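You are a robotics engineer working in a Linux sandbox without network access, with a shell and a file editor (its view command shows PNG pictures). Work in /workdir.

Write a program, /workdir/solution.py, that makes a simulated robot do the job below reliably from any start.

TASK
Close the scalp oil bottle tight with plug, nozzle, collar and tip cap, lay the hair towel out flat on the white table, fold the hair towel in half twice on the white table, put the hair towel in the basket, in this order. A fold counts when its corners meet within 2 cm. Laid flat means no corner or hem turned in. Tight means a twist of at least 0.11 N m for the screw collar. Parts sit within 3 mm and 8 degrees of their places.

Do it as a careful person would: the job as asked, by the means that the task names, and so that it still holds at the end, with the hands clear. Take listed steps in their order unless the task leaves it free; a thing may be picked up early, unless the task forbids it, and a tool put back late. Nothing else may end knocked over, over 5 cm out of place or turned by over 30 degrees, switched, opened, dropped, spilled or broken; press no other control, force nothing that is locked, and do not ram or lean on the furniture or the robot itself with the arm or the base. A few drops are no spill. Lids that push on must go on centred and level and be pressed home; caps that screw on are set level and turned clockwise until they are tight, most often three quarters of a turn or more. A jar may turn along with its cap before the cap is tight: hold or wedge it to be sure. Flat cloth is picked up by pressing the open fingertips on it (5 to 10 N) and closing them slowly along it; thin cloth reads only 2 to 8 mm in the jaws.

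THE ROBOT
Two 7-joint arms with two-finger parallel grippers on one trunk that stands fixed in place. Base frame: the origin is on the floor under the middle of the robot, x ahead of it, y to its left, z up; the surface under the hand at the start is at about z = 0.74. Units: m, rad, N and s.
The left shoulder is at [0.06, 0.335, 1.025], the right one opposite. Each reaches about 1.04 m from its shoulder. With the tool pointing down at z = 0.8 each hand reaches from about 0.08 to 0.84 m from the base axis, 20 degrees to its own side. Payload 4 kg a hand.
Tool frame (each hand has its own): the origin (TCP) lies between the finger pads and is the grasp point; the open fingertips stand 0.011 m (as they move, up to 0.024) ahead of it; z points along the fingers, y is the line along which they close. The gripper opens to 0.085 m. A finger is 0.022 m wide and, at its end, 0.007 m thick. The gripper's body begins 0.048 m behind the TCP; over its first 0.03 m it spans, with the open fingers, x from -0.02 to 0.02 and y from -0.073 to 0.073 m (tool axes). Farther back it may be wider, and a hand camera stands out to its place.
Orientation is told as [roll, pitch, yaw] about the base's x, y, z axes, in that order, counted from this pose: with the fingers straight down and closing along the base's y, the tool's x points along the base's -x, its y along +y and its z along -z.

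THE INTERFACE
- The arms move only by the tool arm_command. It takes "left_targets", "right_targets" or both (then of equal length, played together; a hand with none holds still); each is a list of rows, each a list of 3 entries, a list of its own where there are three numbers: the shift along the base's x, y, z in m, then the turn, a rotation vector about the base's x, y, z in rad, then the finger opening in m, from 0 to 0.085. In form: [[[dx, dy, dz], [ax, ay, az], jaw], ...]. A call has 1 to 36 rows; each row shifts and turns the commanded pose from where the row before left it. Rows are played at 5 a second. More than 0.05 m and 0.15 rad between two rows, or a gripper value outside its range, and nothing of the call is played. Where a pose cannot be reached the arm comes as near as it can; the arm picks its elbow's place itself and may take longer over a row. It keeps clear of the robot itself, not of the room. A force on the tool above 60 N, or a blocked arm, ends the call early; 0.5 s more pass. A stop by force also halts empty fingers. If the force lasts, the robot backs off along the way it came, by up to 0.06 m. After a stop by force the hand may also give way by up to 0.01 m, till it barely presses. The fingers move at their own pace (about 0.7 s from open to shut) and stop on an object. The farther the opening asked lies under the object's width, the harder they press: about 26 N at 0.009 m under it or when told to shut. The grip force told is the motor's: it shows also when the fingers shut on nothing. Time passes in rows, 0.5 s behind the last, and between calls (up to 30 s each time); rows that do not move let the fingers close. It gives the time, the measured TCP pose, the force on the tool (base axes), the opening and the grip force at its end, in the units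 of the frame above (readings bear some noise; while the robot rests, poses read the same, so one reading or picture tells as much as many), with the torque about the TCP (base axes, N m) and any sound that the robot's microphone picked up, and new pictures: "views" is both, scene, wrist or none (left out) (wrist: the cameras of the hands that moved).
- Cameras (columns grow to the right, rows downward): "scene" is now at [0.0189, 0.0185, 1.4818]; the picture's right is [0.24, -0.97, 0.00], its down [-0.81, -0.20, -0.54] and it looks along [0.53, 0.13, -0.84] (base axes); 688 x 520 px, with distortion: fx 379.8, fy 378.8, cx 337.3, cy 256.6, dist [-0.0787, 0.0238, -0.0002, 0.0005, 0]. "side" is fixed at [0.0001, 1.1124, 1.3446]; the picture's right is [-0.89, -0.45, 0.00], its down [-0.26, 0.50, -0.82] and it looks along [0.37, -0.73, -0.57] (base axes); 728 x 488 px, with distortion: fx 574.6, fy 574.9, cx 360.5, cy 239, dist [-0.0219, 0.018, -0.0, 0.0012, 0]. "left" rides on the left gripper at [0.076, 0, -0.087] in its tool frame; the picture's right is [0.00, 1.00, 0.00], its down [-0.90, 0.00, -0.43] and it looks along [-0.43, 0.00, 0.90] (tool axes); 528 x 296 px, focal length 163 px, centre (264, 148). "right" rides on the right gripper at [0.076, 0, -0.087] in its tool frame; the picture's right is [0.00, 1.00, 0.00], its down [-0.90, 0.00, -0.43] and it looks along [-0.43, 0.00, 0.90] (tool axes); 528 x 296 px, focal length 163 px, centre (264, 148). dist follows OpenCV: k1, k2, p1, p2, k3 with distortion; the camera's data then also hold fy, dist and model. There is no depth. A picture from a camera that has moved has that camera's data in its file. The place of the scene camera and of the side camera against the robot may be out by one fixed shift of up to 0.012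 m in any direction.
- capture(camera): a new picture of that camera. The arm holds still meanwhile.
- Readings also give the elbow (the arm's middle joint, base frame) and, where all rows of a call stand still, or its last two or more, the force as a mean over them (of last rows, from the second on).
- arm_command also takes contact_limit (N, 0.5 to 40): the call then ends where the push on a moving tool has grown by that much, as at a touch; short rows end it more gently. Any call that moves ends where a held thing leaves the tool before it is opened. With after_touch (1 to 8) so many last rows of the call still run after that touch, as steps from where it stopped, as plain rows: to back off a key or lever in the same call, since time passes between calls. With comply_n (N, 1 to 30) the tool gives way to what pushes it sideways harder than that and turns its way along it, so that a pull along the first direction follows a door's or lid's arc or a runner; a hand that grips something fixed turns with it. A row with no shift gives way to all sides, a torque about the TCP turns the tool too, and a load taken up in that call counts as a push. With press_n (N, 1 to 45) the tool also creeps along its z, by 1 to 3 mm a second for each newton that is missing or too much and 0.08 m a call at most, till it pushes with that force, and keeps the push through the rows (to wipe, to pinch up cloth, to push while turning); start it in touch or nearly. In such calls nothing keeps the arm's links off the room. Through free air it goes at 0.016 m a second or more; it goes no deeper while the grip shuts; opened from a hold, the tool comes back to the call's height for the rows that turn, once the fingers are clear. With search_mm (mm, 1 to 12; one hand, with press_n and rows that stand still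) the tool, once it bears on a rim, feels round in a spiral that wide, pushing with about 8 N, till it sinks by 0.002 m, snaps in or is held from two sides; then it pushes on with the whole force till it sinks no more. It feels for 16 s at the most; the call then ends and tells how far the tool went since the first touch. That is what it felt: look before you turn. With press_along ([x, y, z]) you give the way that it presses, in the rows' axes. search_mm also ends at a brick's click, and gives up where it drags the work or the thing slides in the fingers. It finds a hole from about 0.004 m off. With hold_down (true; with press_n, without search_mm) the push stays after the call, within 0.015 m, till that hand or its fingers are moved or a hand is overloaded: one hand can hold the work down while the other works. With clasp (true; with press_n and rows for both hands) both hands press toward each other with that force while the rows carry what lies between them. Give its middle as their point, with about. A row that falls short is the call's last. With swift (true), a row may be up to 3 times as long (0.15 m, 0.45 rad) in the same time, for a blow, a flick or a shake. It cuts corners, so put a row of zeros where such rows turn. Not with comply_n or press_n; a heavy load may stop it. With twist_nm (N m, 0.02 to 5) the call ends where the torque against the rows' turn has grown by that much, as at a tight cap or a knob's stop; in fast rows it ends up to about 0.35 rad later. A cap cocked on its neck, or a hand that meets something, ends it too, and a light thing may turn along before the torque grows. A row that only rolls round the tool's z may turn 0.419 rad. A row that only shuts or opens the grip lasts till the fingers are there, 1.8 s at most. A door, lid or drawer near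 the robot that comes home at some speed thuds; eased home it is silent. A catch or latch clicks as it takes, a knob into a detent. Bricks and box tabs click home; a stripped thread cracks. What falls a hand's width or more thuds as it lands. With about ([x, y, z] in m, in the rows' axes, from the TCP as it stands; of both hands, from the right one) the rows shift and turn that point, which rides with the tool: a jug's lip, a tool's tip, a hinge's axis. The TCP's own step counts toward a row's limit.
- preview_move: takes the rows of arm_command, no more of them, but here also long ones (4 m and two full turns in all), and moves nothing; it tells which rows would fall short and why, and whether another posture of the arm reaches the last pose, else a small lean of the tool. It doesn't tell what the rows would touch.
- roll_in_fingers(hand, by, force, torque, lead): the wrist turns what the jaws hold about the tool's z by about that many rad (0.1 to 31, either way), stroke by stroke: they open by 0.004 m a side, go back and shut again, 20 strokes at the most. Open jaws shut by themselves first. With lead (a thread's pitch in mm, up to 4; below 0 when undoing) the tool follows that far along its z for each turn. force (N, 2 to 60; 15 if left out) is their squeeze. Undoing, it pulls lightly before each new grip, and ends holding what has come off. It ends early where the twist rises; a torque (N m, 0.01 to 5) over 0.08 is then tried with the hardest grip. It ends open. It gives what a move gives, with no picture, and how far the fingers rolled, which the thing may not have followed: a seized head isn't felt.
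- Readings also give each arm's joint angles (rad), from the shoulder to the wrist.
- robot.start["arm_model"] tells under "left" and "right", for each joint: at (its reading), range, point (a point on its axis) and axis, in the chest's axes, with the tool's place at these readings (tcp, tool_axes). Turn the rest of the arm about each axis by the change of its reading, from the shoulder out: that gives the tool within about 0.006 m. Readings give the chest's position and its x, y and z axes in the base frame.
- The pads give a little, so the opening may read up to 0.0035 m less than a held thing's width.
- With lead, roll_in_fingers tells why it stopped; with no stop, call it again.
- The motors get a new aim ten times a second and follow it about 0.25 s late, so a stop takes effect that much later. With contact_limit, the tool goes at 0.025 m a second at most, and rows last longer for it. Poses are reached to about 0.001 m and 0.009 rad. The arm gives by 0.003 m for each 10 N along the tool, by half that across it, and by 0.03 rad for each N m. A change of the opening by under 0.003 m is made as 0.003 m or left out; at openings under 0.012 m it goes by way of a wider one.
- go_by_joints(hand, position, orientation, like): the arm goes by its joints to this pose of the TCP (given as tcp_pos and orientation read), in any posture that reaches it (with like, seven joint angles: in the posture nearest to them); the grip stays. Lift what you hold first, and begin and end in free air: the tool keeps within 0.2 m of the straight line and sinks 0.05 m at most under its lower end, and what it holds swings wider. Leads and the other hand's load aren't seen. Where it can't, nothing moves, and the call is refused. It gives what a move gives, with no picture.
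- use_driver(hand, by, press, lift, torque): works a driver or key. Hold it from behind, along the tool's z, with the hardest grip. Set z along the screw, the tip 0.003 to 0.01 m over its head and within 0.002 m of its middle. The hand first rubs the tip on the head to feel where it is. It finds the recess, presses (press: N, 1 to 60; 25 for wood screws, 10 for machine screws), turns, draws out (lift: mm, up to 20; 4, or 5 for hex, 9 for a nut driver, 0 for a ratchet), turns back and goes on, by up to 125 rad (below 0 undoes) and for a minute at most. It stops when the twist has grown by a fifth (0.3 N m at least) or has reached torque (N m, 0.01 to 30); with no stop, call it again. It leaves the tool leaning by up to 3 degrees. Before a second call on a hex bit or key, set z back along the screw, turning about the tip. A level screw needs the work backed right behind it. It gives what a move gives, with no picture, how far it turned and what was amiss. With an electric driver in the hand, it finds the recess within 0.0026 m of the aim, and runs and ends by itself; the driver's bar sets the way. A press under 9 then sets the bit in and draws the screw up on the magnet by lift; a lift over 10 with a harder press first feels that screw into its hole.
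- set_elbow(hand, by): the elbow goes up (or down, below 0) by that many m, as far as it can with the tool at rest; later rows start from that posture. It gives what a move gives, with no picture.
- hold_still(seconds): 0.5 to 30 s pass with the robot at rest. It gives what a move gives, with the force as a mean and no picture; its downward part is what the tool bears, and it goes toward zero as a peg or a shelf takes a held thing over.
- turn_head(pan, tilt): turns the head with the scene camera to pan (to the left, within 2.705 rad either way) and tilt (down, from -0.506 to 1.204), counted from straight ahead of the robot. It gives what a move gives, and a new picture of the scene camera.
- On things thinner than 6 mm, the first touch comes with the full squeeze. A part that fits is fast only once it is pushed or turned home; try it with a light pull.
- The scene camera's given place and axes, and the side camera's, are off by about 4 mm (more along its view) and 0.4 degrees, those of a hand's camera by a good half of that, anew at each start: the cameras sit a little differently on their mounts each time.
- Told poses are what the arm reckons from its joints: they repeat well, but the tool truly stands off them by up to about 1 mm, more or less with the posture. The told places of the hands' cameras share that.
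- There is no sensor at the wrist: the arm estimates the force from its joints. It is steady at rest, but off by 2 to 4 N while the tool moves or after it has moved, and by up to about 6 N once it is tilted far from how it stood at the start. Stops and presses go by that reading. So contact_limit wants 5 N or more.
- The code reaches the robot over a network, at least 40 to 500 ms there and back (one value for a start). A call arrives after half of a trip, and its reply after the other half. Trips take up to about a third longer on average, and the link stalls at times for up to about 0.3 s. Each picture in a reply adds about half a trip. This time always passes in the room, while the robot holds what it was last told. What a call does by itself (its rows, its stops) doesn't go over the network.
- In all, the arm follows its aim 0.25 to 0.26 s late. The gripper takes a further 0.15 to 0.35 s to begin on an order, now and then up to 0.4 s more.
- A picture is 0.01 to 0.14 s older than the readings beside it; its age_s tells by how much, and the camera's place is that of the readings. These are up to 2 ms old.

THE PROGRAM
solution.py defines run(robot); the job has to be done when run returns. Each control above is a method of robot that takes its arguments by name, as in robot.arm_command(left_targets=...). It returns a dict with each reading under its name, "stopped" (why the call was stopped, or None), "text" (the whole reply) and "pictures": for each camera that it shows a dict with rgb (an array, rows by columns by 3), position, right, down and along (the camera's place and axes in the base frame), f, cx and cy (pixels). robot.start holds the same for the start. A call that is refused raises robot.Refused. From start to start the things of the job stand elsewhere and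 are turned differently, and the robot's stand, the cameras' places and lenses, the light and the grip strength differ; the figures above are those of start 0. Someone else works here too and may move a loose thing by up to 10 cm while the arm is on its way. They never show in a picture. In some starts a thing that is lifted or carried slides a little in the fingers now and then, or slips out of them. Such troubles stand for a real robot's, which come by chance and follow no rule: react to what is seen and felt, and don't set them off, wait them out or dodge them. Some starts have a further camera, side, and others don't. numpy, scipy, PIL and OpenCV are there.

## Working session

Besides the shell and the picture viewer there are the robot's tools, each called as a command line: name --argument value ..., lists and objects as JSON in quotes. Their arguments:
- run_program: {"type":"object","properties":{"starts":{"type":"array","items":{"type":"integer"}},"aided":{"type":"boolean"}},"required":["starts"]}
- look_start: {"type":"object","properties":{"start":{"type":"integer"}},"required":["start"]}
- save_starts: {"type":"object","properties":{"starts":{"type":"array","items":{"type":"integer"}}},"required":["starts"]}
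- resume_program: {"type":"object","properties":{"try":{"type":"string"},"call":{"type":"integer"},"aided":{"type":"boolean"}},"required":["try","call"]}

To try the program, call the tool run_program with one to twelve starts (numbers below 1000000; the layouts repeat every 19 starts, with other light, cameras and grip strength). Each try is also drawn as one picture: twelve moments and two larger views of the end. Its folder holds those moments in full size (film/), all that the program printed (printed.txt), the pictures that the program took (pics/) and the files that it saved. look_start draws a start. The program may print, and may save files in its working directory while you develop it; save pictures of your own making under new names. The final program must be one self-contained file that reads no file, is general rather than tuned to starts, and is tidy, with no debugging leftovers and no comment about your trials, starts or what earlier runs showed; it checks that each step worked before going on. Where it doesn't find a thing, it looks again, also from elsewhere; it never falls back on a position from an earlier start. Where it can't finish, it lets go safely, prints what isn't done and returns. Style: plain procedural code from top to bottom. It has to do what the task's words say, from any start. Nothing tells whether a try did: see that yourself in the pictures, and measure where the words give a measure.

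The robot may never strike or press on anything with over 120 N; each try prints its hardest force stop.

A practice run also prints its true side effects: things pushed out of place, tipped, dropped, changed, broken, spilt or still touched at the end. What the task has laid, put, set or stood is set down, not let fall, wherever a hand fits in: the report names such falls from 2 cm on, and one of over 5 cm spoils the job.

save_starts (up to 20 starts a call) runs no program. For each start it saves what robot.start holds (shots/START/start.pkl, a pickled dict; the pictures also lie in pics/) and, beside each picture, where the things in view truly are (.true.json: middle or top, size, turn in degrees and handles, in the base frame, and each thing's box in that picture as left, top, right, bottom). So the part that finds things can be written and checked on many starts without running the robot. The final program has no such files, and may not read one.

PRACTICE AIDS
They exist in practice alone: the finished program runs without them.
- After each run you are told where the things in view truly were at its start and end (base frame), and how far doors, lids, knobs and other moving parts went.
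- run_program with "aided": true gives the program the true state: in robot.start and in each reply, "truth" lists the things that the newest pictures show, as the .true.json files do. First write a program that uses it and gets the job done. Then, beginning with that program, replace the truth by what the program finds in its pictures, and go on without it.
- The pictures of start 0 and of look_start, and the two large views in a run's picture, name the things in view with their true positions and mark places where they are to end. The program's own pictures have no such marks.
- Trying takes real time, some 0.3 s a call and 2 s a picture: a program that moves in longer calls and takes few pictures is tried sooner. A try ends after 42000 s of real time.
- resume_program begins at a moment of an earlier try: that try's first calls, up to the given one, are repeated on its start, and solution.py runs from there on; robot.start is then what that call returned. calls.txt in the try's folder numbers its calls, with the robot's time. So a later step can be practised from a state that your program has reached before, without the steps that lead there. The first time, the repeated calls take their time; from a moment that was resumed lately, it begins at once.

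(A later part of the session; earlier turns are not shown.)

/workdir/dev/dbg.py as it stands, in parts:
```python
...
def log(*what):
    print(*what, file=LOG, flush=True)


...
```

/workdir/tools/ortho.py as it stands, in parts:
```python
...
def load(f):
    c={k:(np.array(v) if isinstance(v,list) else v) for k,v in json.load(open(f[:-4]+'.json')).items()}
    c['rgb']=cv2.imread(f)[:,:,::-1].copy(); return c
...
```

View /workdir/v/a.png

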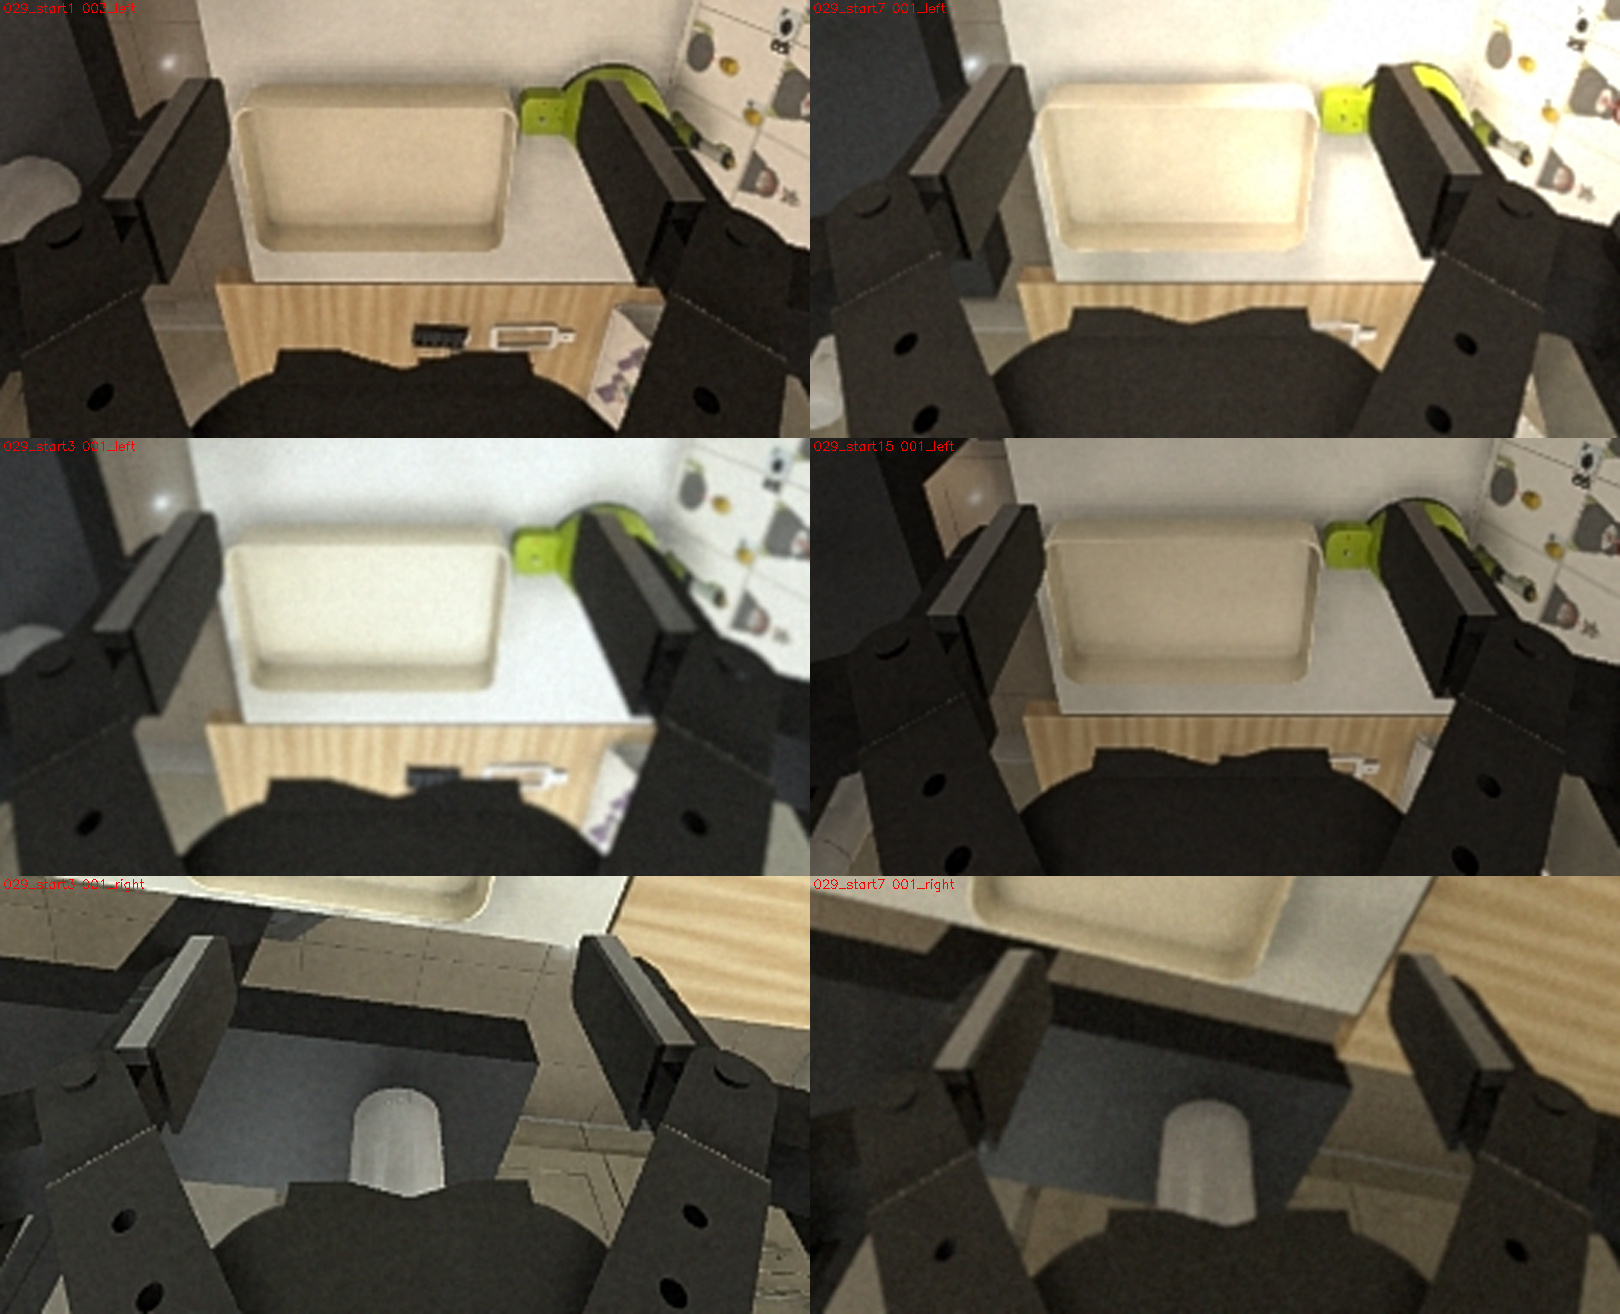

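```bash
cd /workdir && cat > dev/cal.py <<'EOF'


LENS = np.array([0.076, 0.0, -0.087])
LENS_AXES = np.array([[0.0, 1.0, 0.0], [-0.903, 0.0, -0.43], [-0.43, 0.0, 0.903]])
PAD = dict(tip=0.011, thick=0.007, half=0.011, long=0.0375, gap=0.0426)


def mount_error(picture):
    """How far a hand's camera sits off its told place, in its own axes, from the edges of the open finger pads."""
    tip, half, root = PAD["tip"], PAD["half"], PAD["tip"] - PAD["long"]
    inner, outer = PAD["gap"], PAD["gap"] + PAD["thick"]
    edges = np.array([[(half, inner, tip), (half, outer, tip)], [(half, inner, root), (half, outer, root)],
                      [(half, inner, tip), (half, inner, root)], [(half, outer, tip), (half, outer, root)],
                      [(-half, inner, tip), (-half, inner, root)], [(half, inner, tip), (-half, inner, tip)]])
    edges = (np.concatenate([edges, edges * [1, -1, 1]]) - LENS) @ LENS_AXES.T
    points = edges[:, :1] + np.linspace(0.15, 0.85, 12)[:, None] * (edges[:, 1:] - edges[:, :1])
    light = np.sqrt(picture["rgb"].mean(2) + 4.0)
    slopes = [ndimage.gaussian_filter(light, 1.0, order=order) for order in ((0, 1), (1, 0))]

    def misfit(error):
        seen = points - error
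        at = picture["f"] * seen[..., :2] / seen[..., 2:] + [picture["cx"] - 0.5, picture["cy"] - 0.5]
        slope = np.stack([ndimage.map_coordinates(part, [at[..., 1], at[..., 0]], order=1).mean(1) for part in slopes], 1)
        run = at[:, -1] - at[:, 0]
        steep = np.abs(slope[:, 0] * run[:, 1] - slope[:, 1] * run[:, 0]) / np.linalg.norm(run, axis=1)
        return -np.sum(np.log(steep + 0.15))

    steps = np.arange(-0.006, 0.0061, 0.001)
    first = np.array(min(itertools.product(steps, steps, 1.5 * steps), key=misfit))
    best = optimize.minimize(misfit, first, method="Nelder-Mead", options={"initial_simplex": first + 0.0006 * np.eye(4, 3), "xatol": 2e-5})
    return best.x, best.fun
EOF
cat > tools/t7.py <<'EOF'
import sys,os,glob,itertools,time
exec(open('dev/base.py').read()); exec(open('dev/cal.py').read())
sys.path.insert(0,'tools'); from ortho import load
allv=[]
for s in [0,1,2,3,4,5,6,7,10,14,15,17]:
    for h in ('left','right'):
        fs=sorted(glob.glob(f'runs/029_start{s}/pics/*_{h}.png'))[:4]
        t=time.time(); r=[mount_error(load(f)) for f in fs]
        allv.append(np.median([x for x,_ in r],0)@LENS_AXES)
        print(s,h[0],*[f'{(1000*x@LENS_AXES).round(1)} {v:.0f}' for x,v in r])
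print(np.mean(allv,0)*1000,np.std(allv,0)*1000,time.time()-t)
EOF
python3 tools/t7.py
```

```text
0 l [-2.8  0.7  5.6] 1 [-3.4  0.5  3.2] -1 [-2.7  0.7  5.5] 2 [-2.7  0.7  5.5] 2
0 r [0.9 0.7 1.5] -1 [ 0.4  0.7 -1. ] 0 [ 0.3  0.7 -1.1] 1 [ 0.3  0.7 -0.9] 1
1 l [-2.3 -0.3  4.6] -2 [-2.5 -0.3  4.7] 1 [-2.3 -0.3  4.6] 3 [-1.1 -1.   6.9] 4
1 r [-1.5  1.1  3.2] -0 [-2.2  1.2  0.8] 1 [-2.2  1.2  0.7] 1 [-2.2  1.1  0.8] 2
2 l [-2.3 -0.3  2.1] -1 [-0.3 -0.6  0.3] 0 [-2.  -0.3  1.9] 1 [-2.1 -0.4  2. ] 2
2 r [1.3 1.3 0.7] -1 [ 0.6  1.2 -1.6] 0 [ 0.7  1.3 -1.8] 1 [ 0.9  1.3 -2.1] 1
3 l [-3.5  1.1  4.5] 2 [-3.6  1.   4.5] 1 [-3.7  1.   4.6] 2 [-3.7  1.   4.6] 3
3 r [-2.  -0.6  1.6] -1 [-2.2 -0.6 -1.1] 1 [-2.2 -0.6 -1. ] 1 [-2.7 -0.6 -1.3] 2
4 l [ 1.1 -2.  -0.4] 2 [-1.6 -2.3 -1.1] 3 [-1.6 -2.3 -1.6] 1 [-1.7 -2.3 -1.5] 2
4 r [-1.9  1.3  1.1] 0 [ 0.2  1.3 -0.1] 1 [ 0.1  1.3 -0.1] 1 [ 0.2  1.3 -0.2] 1
5 l [-1.5 -0.  -2. ] 1 [ 0.1 -0.  -3.5] 2 [-1.7 -0.1 -1.8] 3 [-1.5 -0.  -1.9] 3
5 r [-0.5 -0.8  1.7] 0 [-1.3 -1.  -0.7] 1 [-0.9 -1.  -0.5] 2 [-1.1 -1.  -0.2] 1
6 l [-1.7  1.2  5.6] -2 [-2.1  1.   3.2] -1 [-3.9  1.2  4.3] 1 [-2.1  0.9  2.6] 1
6 r [1.8 2.6 3.2] 1 [ 1.5  2.6 -0.1] 0 [1.  2.6 0.2] 0 [ 1.7  2.6 -0.3] -0
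7 l [-0.5  2.9  1.1] -1 [-1.7  2.9 -1. ] 2 [-2.4  2.4 -0.3] 2 [-2.5  2.4 -0.2] 2
7 r [-1.3 -1.8  2.4] 1 [ 0.6 -1.9  0.7] 1 [ 0.6 -1.9  0.8] 0 [ 0.7 -1.9  0.7] 0
10 l [ 1.4 -1.3  2.5] 3 [ 0.  -2.   0.6] -1 [-0.  -2.1  0.7] 2 [ 0.1 -2.1  0.4] 1
10 r [ 1.3 -1.   2.6] -1 [ 0.8 -1.1 -0.1] 1 [ 0.7 -1.1  0. ] 1 [ 0.7 -1.1  0. ] 1
14 l [-1.4  0.1  3.6] -2 [-4.3  0.   2.6] -0 [-4.1  0.   2.6] 1 [-2.2  0.   0.8] 1
14 r [ 2.  -0.2 -0.2] -1 [ 1.3 -0.2 -2.8] 1 [ 1.  -0.3 -2.9] 1 [ 1.1 -0.3 -2.9] 1
15 l [0.3 0.  1. ] 1 [-0.2 -0.3 -1.7] 1 [-2.4  0.  -0. ] 2 [-2.5  0.  -0.3] 2
15 r [-2.3  0.4 -0.4] 1 [-1.4 -0.  -1.3] 2 [-1.4 -0.  -1.3] 2 [-1.5 -0.1 -1.2] 2
17 l [0.  1.6 5. ] 0 [-2.4  1.2  3.6] 1 [-1.8  1.3  3.5] 2 [-1.8  1.   3.5] 2
17 r [-3.  -0.1  3.4] -1 [-0.8  0.2  5. ] 1 [-0.6 -0.   4.4] 2 [-0.8  0.2  5. ] 1
[-1.18633407  0.16742358  0.92398641] [1.45895362 1.25914152 2.38390248] 0.48274946212768555
```

```bash
cd /workdir && cat > tools/t8.py <<'EOF'
import sys,os,glob,itertools,time
exec(open('dev/base.py').read()); exec(open('dev/cal.py').read())
sys.path.insert(0,'tools'); from ortho import load
ims=[]
for s,h,i in [(3,'right',0),(3,'right',1),(6,'left',0),(6,'left',1)]:
    p=load(sorted(glob.glob(f'runs/029_start{s}/pics/*_{h}.png'))[i]); e,_=mount_error(p)
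    S=7; im=cv2.resize((255*(p['rgb'][160:290,140:265,::-1]/255.)**0.5).astype(np.uint8),None,fx=S,fy=S,interpolation=cv2.INTER_CUBIC)
    for x in (-1,1):
        for y in (PAD['gap'],PAD['gap']+PAD['thick']):
            for z in (PAD['tip'],PAD['tip']-PAD['long']):
                q=(np.array([x*PAD['half'],-y,z])-LENS)@LENS_AXES.T-e; at=163*q[:2]/q[2]+[264-140,148-160]
                cv2.circle(im,tuple((at*S).astype(int).tolist()),3,(0,0,255),-1)
    ims.append(im)
cv2.imwrite('v/a.png',np.vstack([np.hstack(ims[:2]),np.hstack(ims[2:])])[::1])
EOF
python3 tools/t8.py; python3 -c "
import cv2; im=cv2.imread('/workdir/v/a.png'); cv2.imwrite('/workdir/v/a.png',cv2.resize(im,None,fx=.7,fy=.7,interpolation=cv2.INTER_AREA))"
```

```text
(no output)
```

View /workdir/v/a.png

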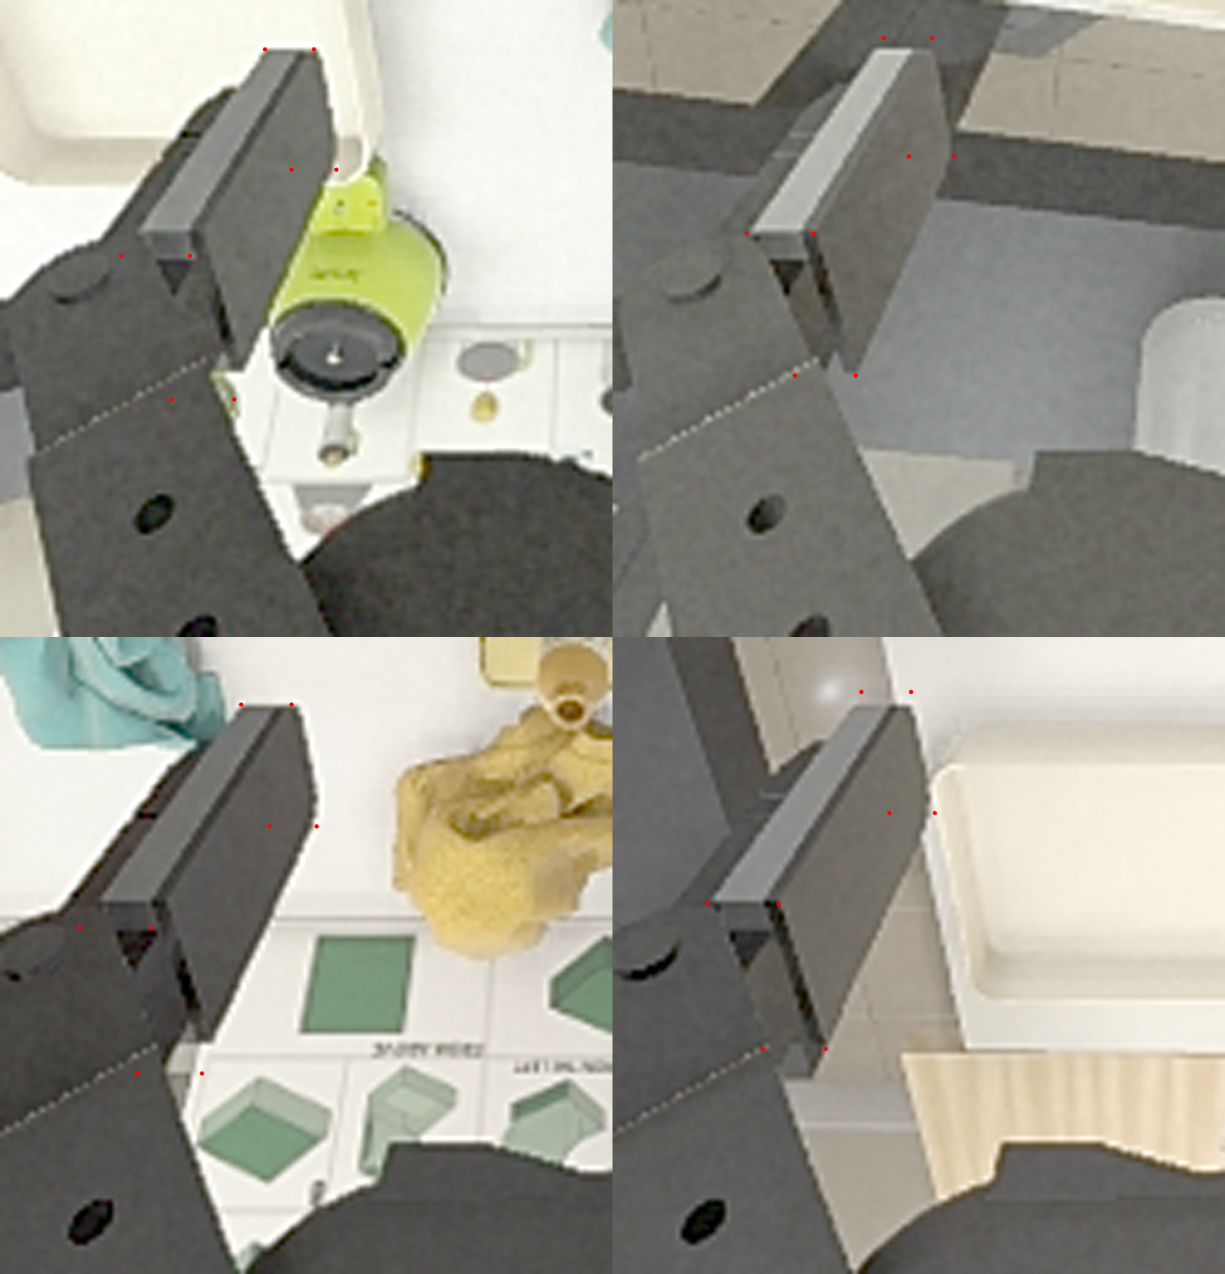

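```bash
cd /workdir && python3 - <<'EOF'
s=open('dev/cal.py').read()
s=s.replace('PAD = dict(tip=0.011, thick=0.007, half=0.011, long=0.0375, gap=0.0426)','PAD = dict(tip=0.011, thick=0.0068, half=0.011, long=0.035, gap=0.0426, strip=0.0013)')
s=s.replace('inner, outer = PAD["gap"], PAD["gap"] + PAD["thick"]','inner, middle, outer = PAD["gap"], PAD["gap"] + PAD["strip"], PAD["gap"] + PAD["thick"]')
s=s.replace('[(half, inner, root), (half, outer, root)]','[(half, middle, root), (half, outer, root)]').replace('[(half, inner, tip), (half, inner, root)]','[(half, middle, tip), (half, middle, root)]')
s=s.replace('def mount_error(picture):','def mount_error(picture, first=None):').replace('    first = np.array(min(','    if first is None: first = np.array(min(')
open('dev/cal.py','w').write(s)
EOF
cat > tools/t9.py <<'EOF'
import sys,os,glob,itertools,time
exec(open('dev/base.py').read()); exec(open('dev/cal.py').read())
sys.path.insert(0,'tools'); from ortho import load
ps=[load(f'shots/{s}/pics/000_{h}.png') for s in range(19) for h in ('left','right')]
es=[mount_error(p)[0] for p in ps]
for it in range(2):
  for k in ('long','strip','thick','half'):
    v0=PAD[k]; sc=[]
    ds=np.arange(-3,4)*0.0003
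    for d in ds:
        PAD[k]=v0+d; sc.append(np.mean([mount_error(p,e)[1] for p,e in zip(ps,es)]))
    PAD[k]=round(v0+ds[np.argmin(sc)],5); print(k,PAD[k],np.round(sc,2))
    es=[mount_error(p,e)[0] for p,e in zip(ps,es)]
es=np.array([mount_error(p)[0] for p in ps])@LENS_AXES
print(PAD,es.mean(0)*1000,es.std(0)*1000)
EOF
python3 tools/t9.py
```

```text
long 0.0347 [-2.28 -2.39 -2.42 -2.36 -2.23 -1.98 -1.67]
strip 0.0019 [-0.9  -1.21 -1.92 -2.42 -2.67 -2.69 -2.51]
thick 0.0074 [-1.56 -1.9  -2.31 -2.69 -2.96 -2.99 -2.7 ]
half 0.0101 [-3.59 -3.54 -3.39 -2.99 -2.41 -1.55 -0.33]
long 0.0347 [-3.22 -3.41 -3.53 -3.59 -3.55 -3.44 -3.23]
strip 0.0025 [-2.07 -2.36 -3.06 -3.59 -3.85 -3.87 -3.67]
thick 0.008 [-2.58 -2.96 -3.43 -3.87 -4.18 -4.26 -3.92]
half 0.0098 [-3.77 -4.11 -4.29 -4.26 -4.02 -3.55 -2.85]
{'tip': 0.011, 'thick': np.float64(0.008), 'half': np.float64(0.0098), 'long': np.float64(0.0347), 'gap': 0.0426, 'strip': np.float64(0.0025)} [0.0842487  0.09355675 1.18335279] [1.58564443 1.27538106 2.03714591]
```

```bash
cd /workdir && python3 - <<'EOF'
s=open('dev/cal.py').read()
s=s.replace(s[s.index('PAD = dict'):s.index('def mount_error')],'PAD = dict(tip=0.0098, root=-0.0249, near=0.0098, far=-0.0098, inner=0.0426, middle=0.0451, outer=0.0506)\n\n\n')
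a=s.index('    tip, half, root'); b=s.index('    edges = (np.conc')
s=s[:a]+'''    tip, root, near, far, inner, middle, outer = PAD.values()
    edges = np.array([[(near, inner, tip), (near, outer, tip)], [(near, middle, root), (near, outer, root)],
                      [(near, middle, tip), (near, middle, root)], [(near, outer, tip), (near, outer, root)],
                      [(far, inner, tip), (far, inner, root)], [(near, inner, tip), (far, inner, tip)]])
'''+s[b:]
open('dev/cal.py','w').write(s)
EOF
cat > tools/t9.py <<'EOF'
import sys,os,glob,itertools,time
exec(open('dev/base.py').read()); exec(open('dev/cal.py').read())
sys.path.insert(0,'tools'); from ortho import load
ps=[load(f'shots/{s}/pics/000_{h}.png') for s in range(19) for h in ('left','right')]
es=[mount_error(p)[0] for p in ps]
for it in range(3):
  for k in ('root','far','inner','middle','outer'):
    v0=PAD[k]; sc=[]
    ds=np.arange(-2,3)*0.0003
    for d in ds:
        PAD[k]=v0+d; sc.append(np.mean([mount_error(p,e)[1] for p,e in zip(ps,es)]))
    PAD[k]=round(float(v0+ds[np.argmin(sc)]),5)
    es=[mount_error(p,e)[0] for p,e in zip(ps,es)]
  print(PAD,min(sc),(np.mean(es,0)@LENS_AXES*1000).round(2))
EOF
python3 tools/t9.py
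```

```text
{'tip': 0.0098, 'root': -0.0249, 'near': 0.0098, 'far': -0.0101, 'inner': 0.0423, 'middle': 0.0454, 'outer': 0.0506} -4.3412522667689615 [0.04 0.09 0.13]
{'tip': 0.0098, 'root': -0.0246, 'near': 0.0098, 'far': -0.0095, 'inner': 0.0423, 'middle': 0.0454, 'outer': 0.0506} -4.545362907219475 [0.13 0.08 0.25]
{'tip': 0.0098, 'root': -0.0246, 'near': 0.0098, 'far': -0.0092, 'inner': 0.0423, 'middle': 0.0454, 'outer': 0.0509} -4.575381774440882 [0.33 0.08 0.04]
```

```bash
cd /workdir && ls -d runs/025* runs/024* | tr '\n' ' '; ls runs/025_start5/pics | grep png | tr '\n' ' '; cat tools/t2.py | head -40; sed -n 30,200p dev/b3.py
```

```text
runs/024_start1 runs/024_start2 runs/024_start3 runs/024_start4 runs/024_start5 runs/024_start6 runs/024_start7 runs/024_start8 runs/025_start5 011_left.png import sys,json,pickle
exec(open('dev/base.py').read()); exec(open('dev/see.py').read())
L=json.load(open('tools/layouts.json'))
out={}
for s in range(19):
    st=pickle.load(open(f'shots/{s}/start.pkl','rb')); l=L[str(s)]
    T=np.array(l['hair towel']['centre'][:2])+[.136,.008]
    c=lambda n:np.array(l[n]['centre']) if n in l else np.array([-1,0,0.])
    for cam in ('left','right','scene'):
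        p={k:np.array(v) if isinstance(v,list) else v for k,v in st['pictures'][cam].items()}
        def at(P,r=0.01):
            P=np.array(P)+np.random.RandomState(0).uniform(-r,r,(30,3))*[1,1,0]
            t=tones(sample(p,P)); 
            if np.isnan(t).any(): return None
            t=np.median(t,0)
            return t if t[0]>3.9 else None
        w=at([*(T+[-.22,.15]),.74])
        pts={'table2':[*(T+[-.3,-.15]),.74],'table3':[*(T+[.05,.0]),.74],'table4':[*(T+[-.2,.5]),.74],'towel':[*(T+[-.235,.035]),.745],'basket':c('basket')*[1,1,0]+[0,0,.744],'tray':c('small yellow tray')+[0,0,0],'shirt':[*(T+[.03,.26]),.77],'bottle':c('scalp oil bottle')+[0,0,.03]}
        if w is None: continue
        out.setdefault((cam[0]=='s','white'),[]).append(w)
        for n,P in pts.items():
            t=at(P,0.004)
            if t is not None: out.setdefault((cam[0]=='s',n),[]).append(t-w)
for k,v in sorted(out.items()):
    v=np.array(v); print(k,len(v),*[np.percentile(v[:,i],[0,10,50,90,100]).round(2) for i in range(3)])


def over(robot, xy, z, yaw, tag, jaw=0.05):
    pose = upright(xy + 0.076 * toward(yaw), z + 0.15 - 0.087, yaw)
    here = pose_of("left")
    path = [pose]
    if np.linalg.norm(here[:2] - pose[:2]) > 0.03:
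        top = max(here[2], pose[2], 0.92)
        path = [upright(here, top, here[3]), upright(pose, top, yaw), pose]
    r = move(robot, "left", *path, jaw=jaw, views="wrist")
    print("PIC", tag, round(yaw, 2), *brief(r))
    state("over")


def run(robot):
    begin(robot)
    sid = start_id(robot)
    torque = [0.15, 0.2, 0.3, 0.2][sid % 4]
    lead = [2.5, 3.0, 2.0][sid % 3]
    print("START", sid, torque, lead)
    h = "left"
    T = np.array(truth("white table")["top"][:2])
    tray = where("small yellow tray")
    travel(robot, {"left": [upright(tray[:2] - [0.03, 0], 0.96, -np.pi)], "right": [pose_at("right", (0.40, T[1] - 0.15, 1.02), -np.pi)]}, views="both")
    spot = T + [-0.29, 0.17]
    psi = heading(spot - SHOULDER["right"][:2])
    for yaw in (-np.pi / 2, -1.5 * np.pi, -np.pi):
        over(robot, where("scalp oil bottle")[:2], FLOOR + 0.1, yaw, "bottle")
    home = where("scalp oil bottle")[:2]
    z = FLOOR + 0.089 + ahead(0.021)
    move(robot, h, upright(home, 0.92, -np.pi), jaw=0.04)
    move(robot, h, upright(home, z, -np.pi), step=0.025)
    play(robot, {h: still(0)}, views="wrist"); show("bottle gripped", h); state("g")
    via = np.array([home[0] - 0.03, spot[1]])
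    move(robot, h, upright(home, z + 0.014, -np.pi), upright(via, z + 0.014, -np.pi), upright(spot, z + 0.004, -np.pi), step=0.025); state("carried")
    move(robot, h, upright(spot, z - 0.009, -np.pi), step=0.004, contact_limit=6, views="wrist"); show("set", h); state("set")
    way = toward(psi)
    lean = np.radians(85)
    hold = np.array([*(spot - 0.006 * way), 0.788, psi - np.pi, lean * way[1], -lean * way[0]])
    back = hold - np.array([*(0.09 * way), 0, 0, 0, 0])
    r = move(robot, "right", shifted(back, dz=0.12), back, jaw=OPEN); show("right back", "right"); print(now["right_joint angles"], now["right_elbow"])
    r = move(robot, "right", hold, step=0.02, views="wrist"); show("right at", "right"); print(now["right_joint angles"], now["right_elbow"])
    play(robot, {h: still(0.04)})
    play(robot, {"right": still(0)}, views="wrist"); show("right holds", "right"); state("held")
    fit_yaw = psi - 2 * np.pi
    pick_yaw = -np.pi / 2
    top = 0.1
    for name, (d, tips, seat, height) in PARTS.items():
        for yaw in (fit_yaw + 1.5, fit_yaw):
            over(robot, where("scalp oil bottle")[:2], TABLE + top, yaw, "stack")
        b = where("scalp oil bottle")[:2]
        over(robot, where(name)[:2], FLOOR + 0.01, pick_yaw, name)
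        if sid % 2:
            over(robot, where(name)[:2], FLOOR + 0.01, -np.pi, name)
        over(robot, where(name)[:2], FLOOR + 0.01, pick_yaw, name)
        c = where(name)[:2]
        z = FLOOR + tips + ahead(d)
        move(robot, h, upright(c, 0.82, pick_yaw), jaw=d + 0.016)
        move(robot, h, upright(c, z, pick_yaw), step=0.02); show(name + " at", h)
        play(robot, {h: still(0)}, views="wrist"); show("gripped", h); state("g")
        seated = z - FLOOR + TABLE + seat
        clear = z - FLOOR + TABLE + top + 0.012
        move(robot, h, upright(c, clear + 0.01, pick_yaw), upright(b, clear + 0.01, fit_yaw), upright(b, clear - 0.005, fit_yaw), views="wrist"); show("above", h); state("a")
        note(robot.capture(camera="right"))
        move(robot, h, upright(b, seated - 0.004, fit_yaw), step=0.004, contact_limit=6, views="wrist"); show("touch", h); print("over seat", tcp(h)[2] - seated); state("t")
        if name == "screw collar":
            for k in range(2):
                r = note(robot.roll_in_fingers(hand=h, by=14.0, force=15, torque=torque, lead=lead)); show("rolled", h); print(now[h + "_moment"], now["right_moment"], now["right_force"])
                note(robot.capture(camera="right")); state("r")
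                if "twist" in r["text"] or "torque" in r["text"]:
                    break
        else:
            play(robot, {h: still(0, 8)}, press_n=22 if name != "nozzle" else 8, views="wrist"); show("pressed", h); print("over seat", tcp(h)[2] - seated); state("p")
        play(robot, {h: still(d + 0.016)})
        move(robot, h, upright(b, 0.93, pose_of(h)[3])); note(robot.capture(camera="right")); state("done")
        top = max(top, seat + height)
    over(robot, where("scalp oil bottle")[:2], TABLE + top, fit_yaw, "stack")
    b = where("scalp oil bottle")[:2]
    z = TABLE + 0.094 + ahead(0.03)
    move(robot, h, upright(b, 0.93, fit_yaw), jaw=0.046)
    move(robot, h, upright(b, z, fit_yaw), step=0.025)
    play(robot, {"right": still(OPEN)})
    play(robot, {h: still(0)}); show("collar gripped", h)
    move(robot, "right", back, shifted(back, dz=0.12), pose_at("right", (0.40, T[1] - 0.15, 1.02), -np.pi)); show("right away", "right"); print(now["right_joint angles"])
    move(robot, h, upright(b, z + 0.018, fit_yaw), upright(home, z + 0.018, fit_yaw), upright(home, z + 0.008, fit_yaw), step=0.025); state("back")
    move(robot, h, upright(home, z - 0.003, fit_yaw), step=0.004, contact_limit=6); show("set", h)
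    play(robot, {h: still(0.046)})
    move(robot, h, upright(home, 0.96, fit_yaw), views="both"); state("end")
```

```bash
cd /workdir && ls runs/024_start3/pics | grep left.png | tr '\n' ' '; ls runs/024_start3/pics | grep true | head -3; cat tools/t1.py | head -40; grep -n "over tcp" runs/024_start3/printed.txt | head -4 | cut -c1-330
```

```text
000_left.png 001_left.png 002_left.png 003_left.png 005_left.png 009_left.png 012_left.png 019_left.png 020_left.png 022_left.png 024_left.png 025_left.png 029_left.png 030_left.png 033_left.png 034_left.png 039_left.png 040_left.png 042_left.png 044_left.png 045_left.png 049_left.png 050_left.png 053_left.png 054_left.png 059_left.png 060_left.png 062_left.png 063_left.png 065_left.png 068_left.png 070_left.png 072_left.png 080_left.png 081_left.png 082_left.png 084_left.png 085_left.png 088_left.png 090_left.png 092_left.png 093_left.png 098_left.png 108_left.png import sys,re,glob,json
sys.path.insert(0,'tools'); from ortho import load
exec(open('dev/base.py').read()); exec(open('dev/see.py').read())
for s in map(int,sys.argv[1:]):
    d=f'runs/024_start{s}'
    lines=open(d+'/printed.txt').read().split('\n')
    items=[]
    for a,b in zip(lines,lines[1:]):
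        if a.startswith('PIC'):
            tag=re.match(r'PIC (.*?) -\d',a).group(1)
            t=np.array(eval(re.search(r'tcp (\[.*?\])',b).group(1)))/1000
            key={'bottle':'scalp','stack':'scalp'}.get(tag,tag[:6])
            m=re.search(key+r' +(\[.*?\])',b)
            items.append((tag,t,np.array(eval(m.group(1)))/1000 if m else None))
    pics=[(f,load(f)) for f in sorted(glob.glob(d+'/pics/*_left.png'))]
    k=0;n=0
    print('==',s)
    for tag,t,c in items:
        while k<len(pics):
            f,p=pics[k]; k+=1
            R=np.array([p['right'],p['down'],p['along']]).T
            x=R@[0,-.902,-.431]; z=R@[0,-.431,.902]
            if np.linalg.norm(p['position']-0.076*x+0.087*z-t)<0.001: break
        else: break
        if c is None: continue
        z,r={'bottle':(.844,.0105),'drip plug':(.754,.010),'nozzle':(.746,.011),'screw collar':(.763,.015),'tip cap':(.76,.007)}.get(tag,(0,0))
        if tag=='stack': z,r=[(.84,.0105),(.842,.010),(.844,.011),(.849,.015),(.849,.015)][n//2]; n+=1
        t0=time.time()
        xy,q=round_middle(p,c[:2]+[.003,-.004],z,r)
        e=(xy-c[:2])*1000
        y=np.cross([0,0,-1],x)
        prof=rings(p,xy,z,np.array([0.3,0.8,1.25])*r).mean(1)
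        print(f[-12:-9],tag[:8].ljust(8),'%5.2f'%heading(-x),'world %5.1f %5.1f'%tuple(e),'tool %5.1f %5.1f'%(e@x[:2],e@y[:2]),'q %.2f'%q,prof.round(2).tolist(),'%.2f'%(time.time()-t0))
3:    over tcp [544.3, 339.5, 907.6] scalp  [544, 415, 794] -101.0 0; nozzle [470, 398, 763] -101.0 0; drip p [480, 455, 753] -101.0 0; screw  [409, 412, 753] -101.0 0; tip ca [421, 466, 752] -101.0 0;
5:    over tcp [544.2, 491.1, 907.2] scalp  [544, 415, 794] -101.0 0; nozzle [470, 398, 763] -101.0 0; drip p [480, 455, 753] -101.0 0; screw  [409, 412, 753] -101.0 0; tip ca [421, 466, 752] -101.0 0;
7:    over tcp [467.6, 415.1, 907.0] scalp  [544, 415, 794] -101.0 0; nozzle [470, 398, 763] -101.0 0; drip p [480, 455, 753] -101.0 0; screw  [409, 412, 753] -101.0 0; tip ca [421, 466, 752] -101.0 0;
20:    over tcp [309.9, 330.9, 902.7] scalp  [376, 293, 790] -101.0 0; nozzle [470, 398, 763] -101.0 0; drip p [480, 455, 753] -101.0 0; screw  [409, 412, 753] -101.0 0; tip ca [421, 466, 752] -101.0 0;
```

```bash
cd /workdir && python3 - <<'EOF'
s=open('tools/t1.py').read()
s=s.replace("exec(open('dev/see.py').read())","exec(open('dev/see.py').read()); import itertools; exec(open('dev/cal.py').read()); PAD.update({'tip': 0.0098, 'root': -0.0246, 'near': 0.0098, 'far': -0.0095, 'inner': 0.0423, 'middle': 0.0454, 'outer': 0.0506}); ALL=[]; D=[]")
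s=s.replace("    k=0;n=0\n","    k=0;n=0; es=[mount_error(p)[0] for f,p in pics[:2]]; e0=np.mean(es,0); E=[]\n")
s=s.replace("    print('==',s)\n","")
s=s.replace("        t0=time.time()\n","        dd=(p['position']-0.076*x+0.087*z_-t); p=dict(p,position=p['position']+R@e0)\n").replace("z=R@[0,-.431,.902]","z_=z=R@[0,-.431,.902]")
s=s[:s.index("        prof=")]+"""        if tag!='stack' and q>.4: E.append([e@x[:2],e@y[:2],*e])
        D.append(dd)
    E=np.array(E); ALL.append(E.mean(0)); print(s,(np.array(es)@LENS_AXES*1000).round(1).tolist(),'tool resid',E.mean(0)[:2].round(2),E.std(0)[:2].round(2),'world',E.mean(0)[2:].round(2),len(E))
print(np.mean(ALL,0),np.std(ALL,0),np.mean(D,0)*1000,np.std(D,0)*1000)
"""
open('tools/t10.py','w').write(s)
EOF
python3 tools/t10.py 1 2 3 4 5 6 7 8
```

```text
1 [[0.3, -0.3, 3.2], [0.2, -0.3, 3.1]] tool resid [0.42 0.52] [0.77 0.99] world [1.09 0.77] 4
2 [[0.4, -0.3, 0.6], [0.7, -0.3, 0.2]] tool resid [0.31 0.07] [0.63 0.88] world [ 1.04 -0.16] 4
3 [[-1.0, 1.1, 3.0], [-1.0, 1.1, 2.9]] tool resid [-0.45  0.3 ] [0.34 0.29] world [-0.08 -0.4 ] 15
4 [[1.2, -2.4, -3.1], [1.2, -2.4, -3.1]] tool resid [-0.16 -0.15] [0.4  0.31] world [-0.1  -0.32] 9
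5 [[1.1, -0.0, -3.7], [1.0, -0.1, -4.1]] tool resid [-0.04 -0.07] [0.3  0.23] world [ 0.19 -0.16] 5
6 [[-1.6, 1.2, 2.9], [-1.6, 1.2, 2.9]] tool resid [ 0.43 -0.08] [0.51 0.56] world [0.72 0.45] 3
7 [[-0.7, 2.9, -1.3], [-0.5, 2.9, -1.4]] tool resid [ 0.21 -0.97] [0. 0.] world [-0.97  0.21] 1/workdir/tools/t10.py:33: RuntimeWarning: Mean of empty slice.
  E=np.array(E); ALL.append(E.mean(0)); print(s,(np.array(es)@LENS_AXES*1000).round(1).tolist(),'tool resid',E.mean(0)[:2].round(2),E.std(0)[:2].round(2),'world',E.mean(0)[2:].round(2),len(E))
numpy/_core/_methods.py:144: RuntimeWarning: invalid value encountered in scalar divide
  ret = ret.dtype.type(ret / rcount)
Traceback (most recent call last):
  File "/workdir/tools/t10.py", line 33, in <module>
    E=np.array(E); ALL.append(E.mean(0)); print(s,(np.array(es)@LENS_AXES*1000).round(1).tolist(),'tool resid',E.mean(0)[:2].round(2),E.std(0)[:2].round(2),'world',E.mean(0)[2:].round(2),len(E))
                                                                                                               ~~~~~~~~~^^^^
IndexError: invalid index to scalar variable.
```

```bash
cd /workdir && sed -i 's/^PAD = .*/PAD = dict(tip=0.0098, root=-0.0246, near=0.0098, far=-0.0095, inner=0.0423, middle=0.0454, outer=0.0506)/' dev/cal.py && python3 tools/t7.py
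```

```text
0 l [-2.9  0.7  3.5] -6 [-2.7  0.7  3.3] -4 [-2.9  0.7  3.3] -5 [-2.9  0.7  3.4] -5
0 r [ 1.   0.7 -1.4] -4 [ 1.1  0.7 -1.6] -4 [ 1.1  0.7 -1.5] -3 [ 1.   0.7 -1.4] -3
1 l [ 0.3 -0.3  3.2] -6 [ 0.3 -0.3  3.2] -4 [ 0.3 -0.3  3.2] -3 [ 0.3 -0.2  3. ] -3
1 r [-1.5  1.2  0.8] -5 [-1.5  1.1  0.6] -2 [-1.5  1.2  0.6] -2 [-1.5  1.2  0.8] -1
2 l [ 0.4 -0.3  0.6] -7 [ 0.6 -0.4  0.4] -4 [ 0.5 -0.4  0.4] -5 [ 0.5 -0.3  0.4] -4
2 r [ 1.2  1.3 -1.7] -4 [ 1.3  1.2 -1.8] -3 [ 1.2  1.3 -1.8] -3 [ 1.4  1.2 -2.1] -3
3 l [-1.   1.1  3. ] -2 [-1.   1.1  3. ] -2 [-1.   1.1  3. ] -2 [-1.   1.2  3. ] -2
3 r [-1.9 -0.7 -1.4] -6 [-1.9 -0.6 -1.4] -4 [-1.9 -0.6 -1.4] -4 [-2.  -0.6 -1.4] -4
4 l [ 1.2 -2.4 -3.1] -3 [ 1.2 -2.4 -3. ] -3 [ 1.2 -2.4 -3.1] -2 [ 1.2 -2.4 -3.1] -2
4 r [ 0.9  1.4 -0.1] -2 [ 0.9  1.3 -0.7] -2 [ 0.9  1.3 -0.7] -2 [ 1.   1.3 -0.8] -2
5 l [ 1.1 -0.  -3.7] -5 [ 1.2 -0.  -3.8] -3 [ 1.2 -0.  -3.8] -2 [ 1.2 -0.  -3.8] -2
5 r [-0.6 -0.9 -0.6] -5 [-0.5 -1.  -0.7] -3 [-0.5 -1.  -0.7] -3 [-0.6 -1.  -0.7] -3
6 l [-1.6  1.2  2.9] -7 [-1.5  1.2  2.8] -5 [-1.6  1.2  2.9] -5 [-1.4  1.2  2.8] -6
6 r [1.9 2.7 0.4] -3 [2.1 2.7 0.1] -4 [2.  2.7 0.1] -4 [ 2.2  2.6 -0.6] -4
7 l [-0.7  2.9 -1.3] -5 [-0.6  2.8 -1.4] -5 [-0.6  2.8 -1.3] -5 [-0.6  2.8 -1.3] -5
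7 r [ 1.3 -1.9  0.9] -2 [ 1.4 -1.9  0.6] -0 [ 1.4 -1.9  0.7] -1 [ 1.4 -1.9  0.6] -1
10 l [ 1.6 -1.4 -0. ] -3 [ 1.6 -1.5 -0. ] -5 [ 1.5 -1.5  0. ] -5 [ 1.7 -1.5 -0.1] -5
10 r [ 1.4 -1.   0.2] -5 [ 1.3 -1.1 -0.2] -4 [ 1.4 -1.1 -0.1] -4 [ 1.3 -1.1  0.1] -4
14 l [-1.5  0.1  0.9] -6 [-1.4  0.   0.8] -7 [-1.4  0.1  0.8] -4 [-1.   0.2  0.4] -5
14 r [ 2.  -0.2 -2.9] -3 [ 2.  -0.3 -3.1] -4 [ 2.1 -0.2 -3.2] -5 [ 2.1 -0.2 -3.2] -4
15 l [ 0.3 -0.  -1.7] -4 [ 0.3  0.  -1.8] -3 [ 0.3  0.  -1.7] -4 [ 0.3  0.  -1.7] -4
15 r [-0.5  0.9 -1.5] -1 [ 0.4  0.4 -2.8] 0 [ 0.3  0.4 -2.7] 0 [ 0.3  0.4 -2.4] -0
17 l [0.5 1.3 2.3] -6 [0.6 1.2 2.2] -4 [0.7 1.3 2.1] -3 [0.9 1.3 1.6] -2
17 r [-0.4 -0.1  2.1] -4 [-0.3 -0.1  1.7] -3 [-0.3 -0.1  1.7] -2 [-0.3 -0.1  1.7] -3
[ 0.17785173  0.2181689  -0.11903507] [1.31075507 1.26504074 2.04423881] 0.4422152042388916
```

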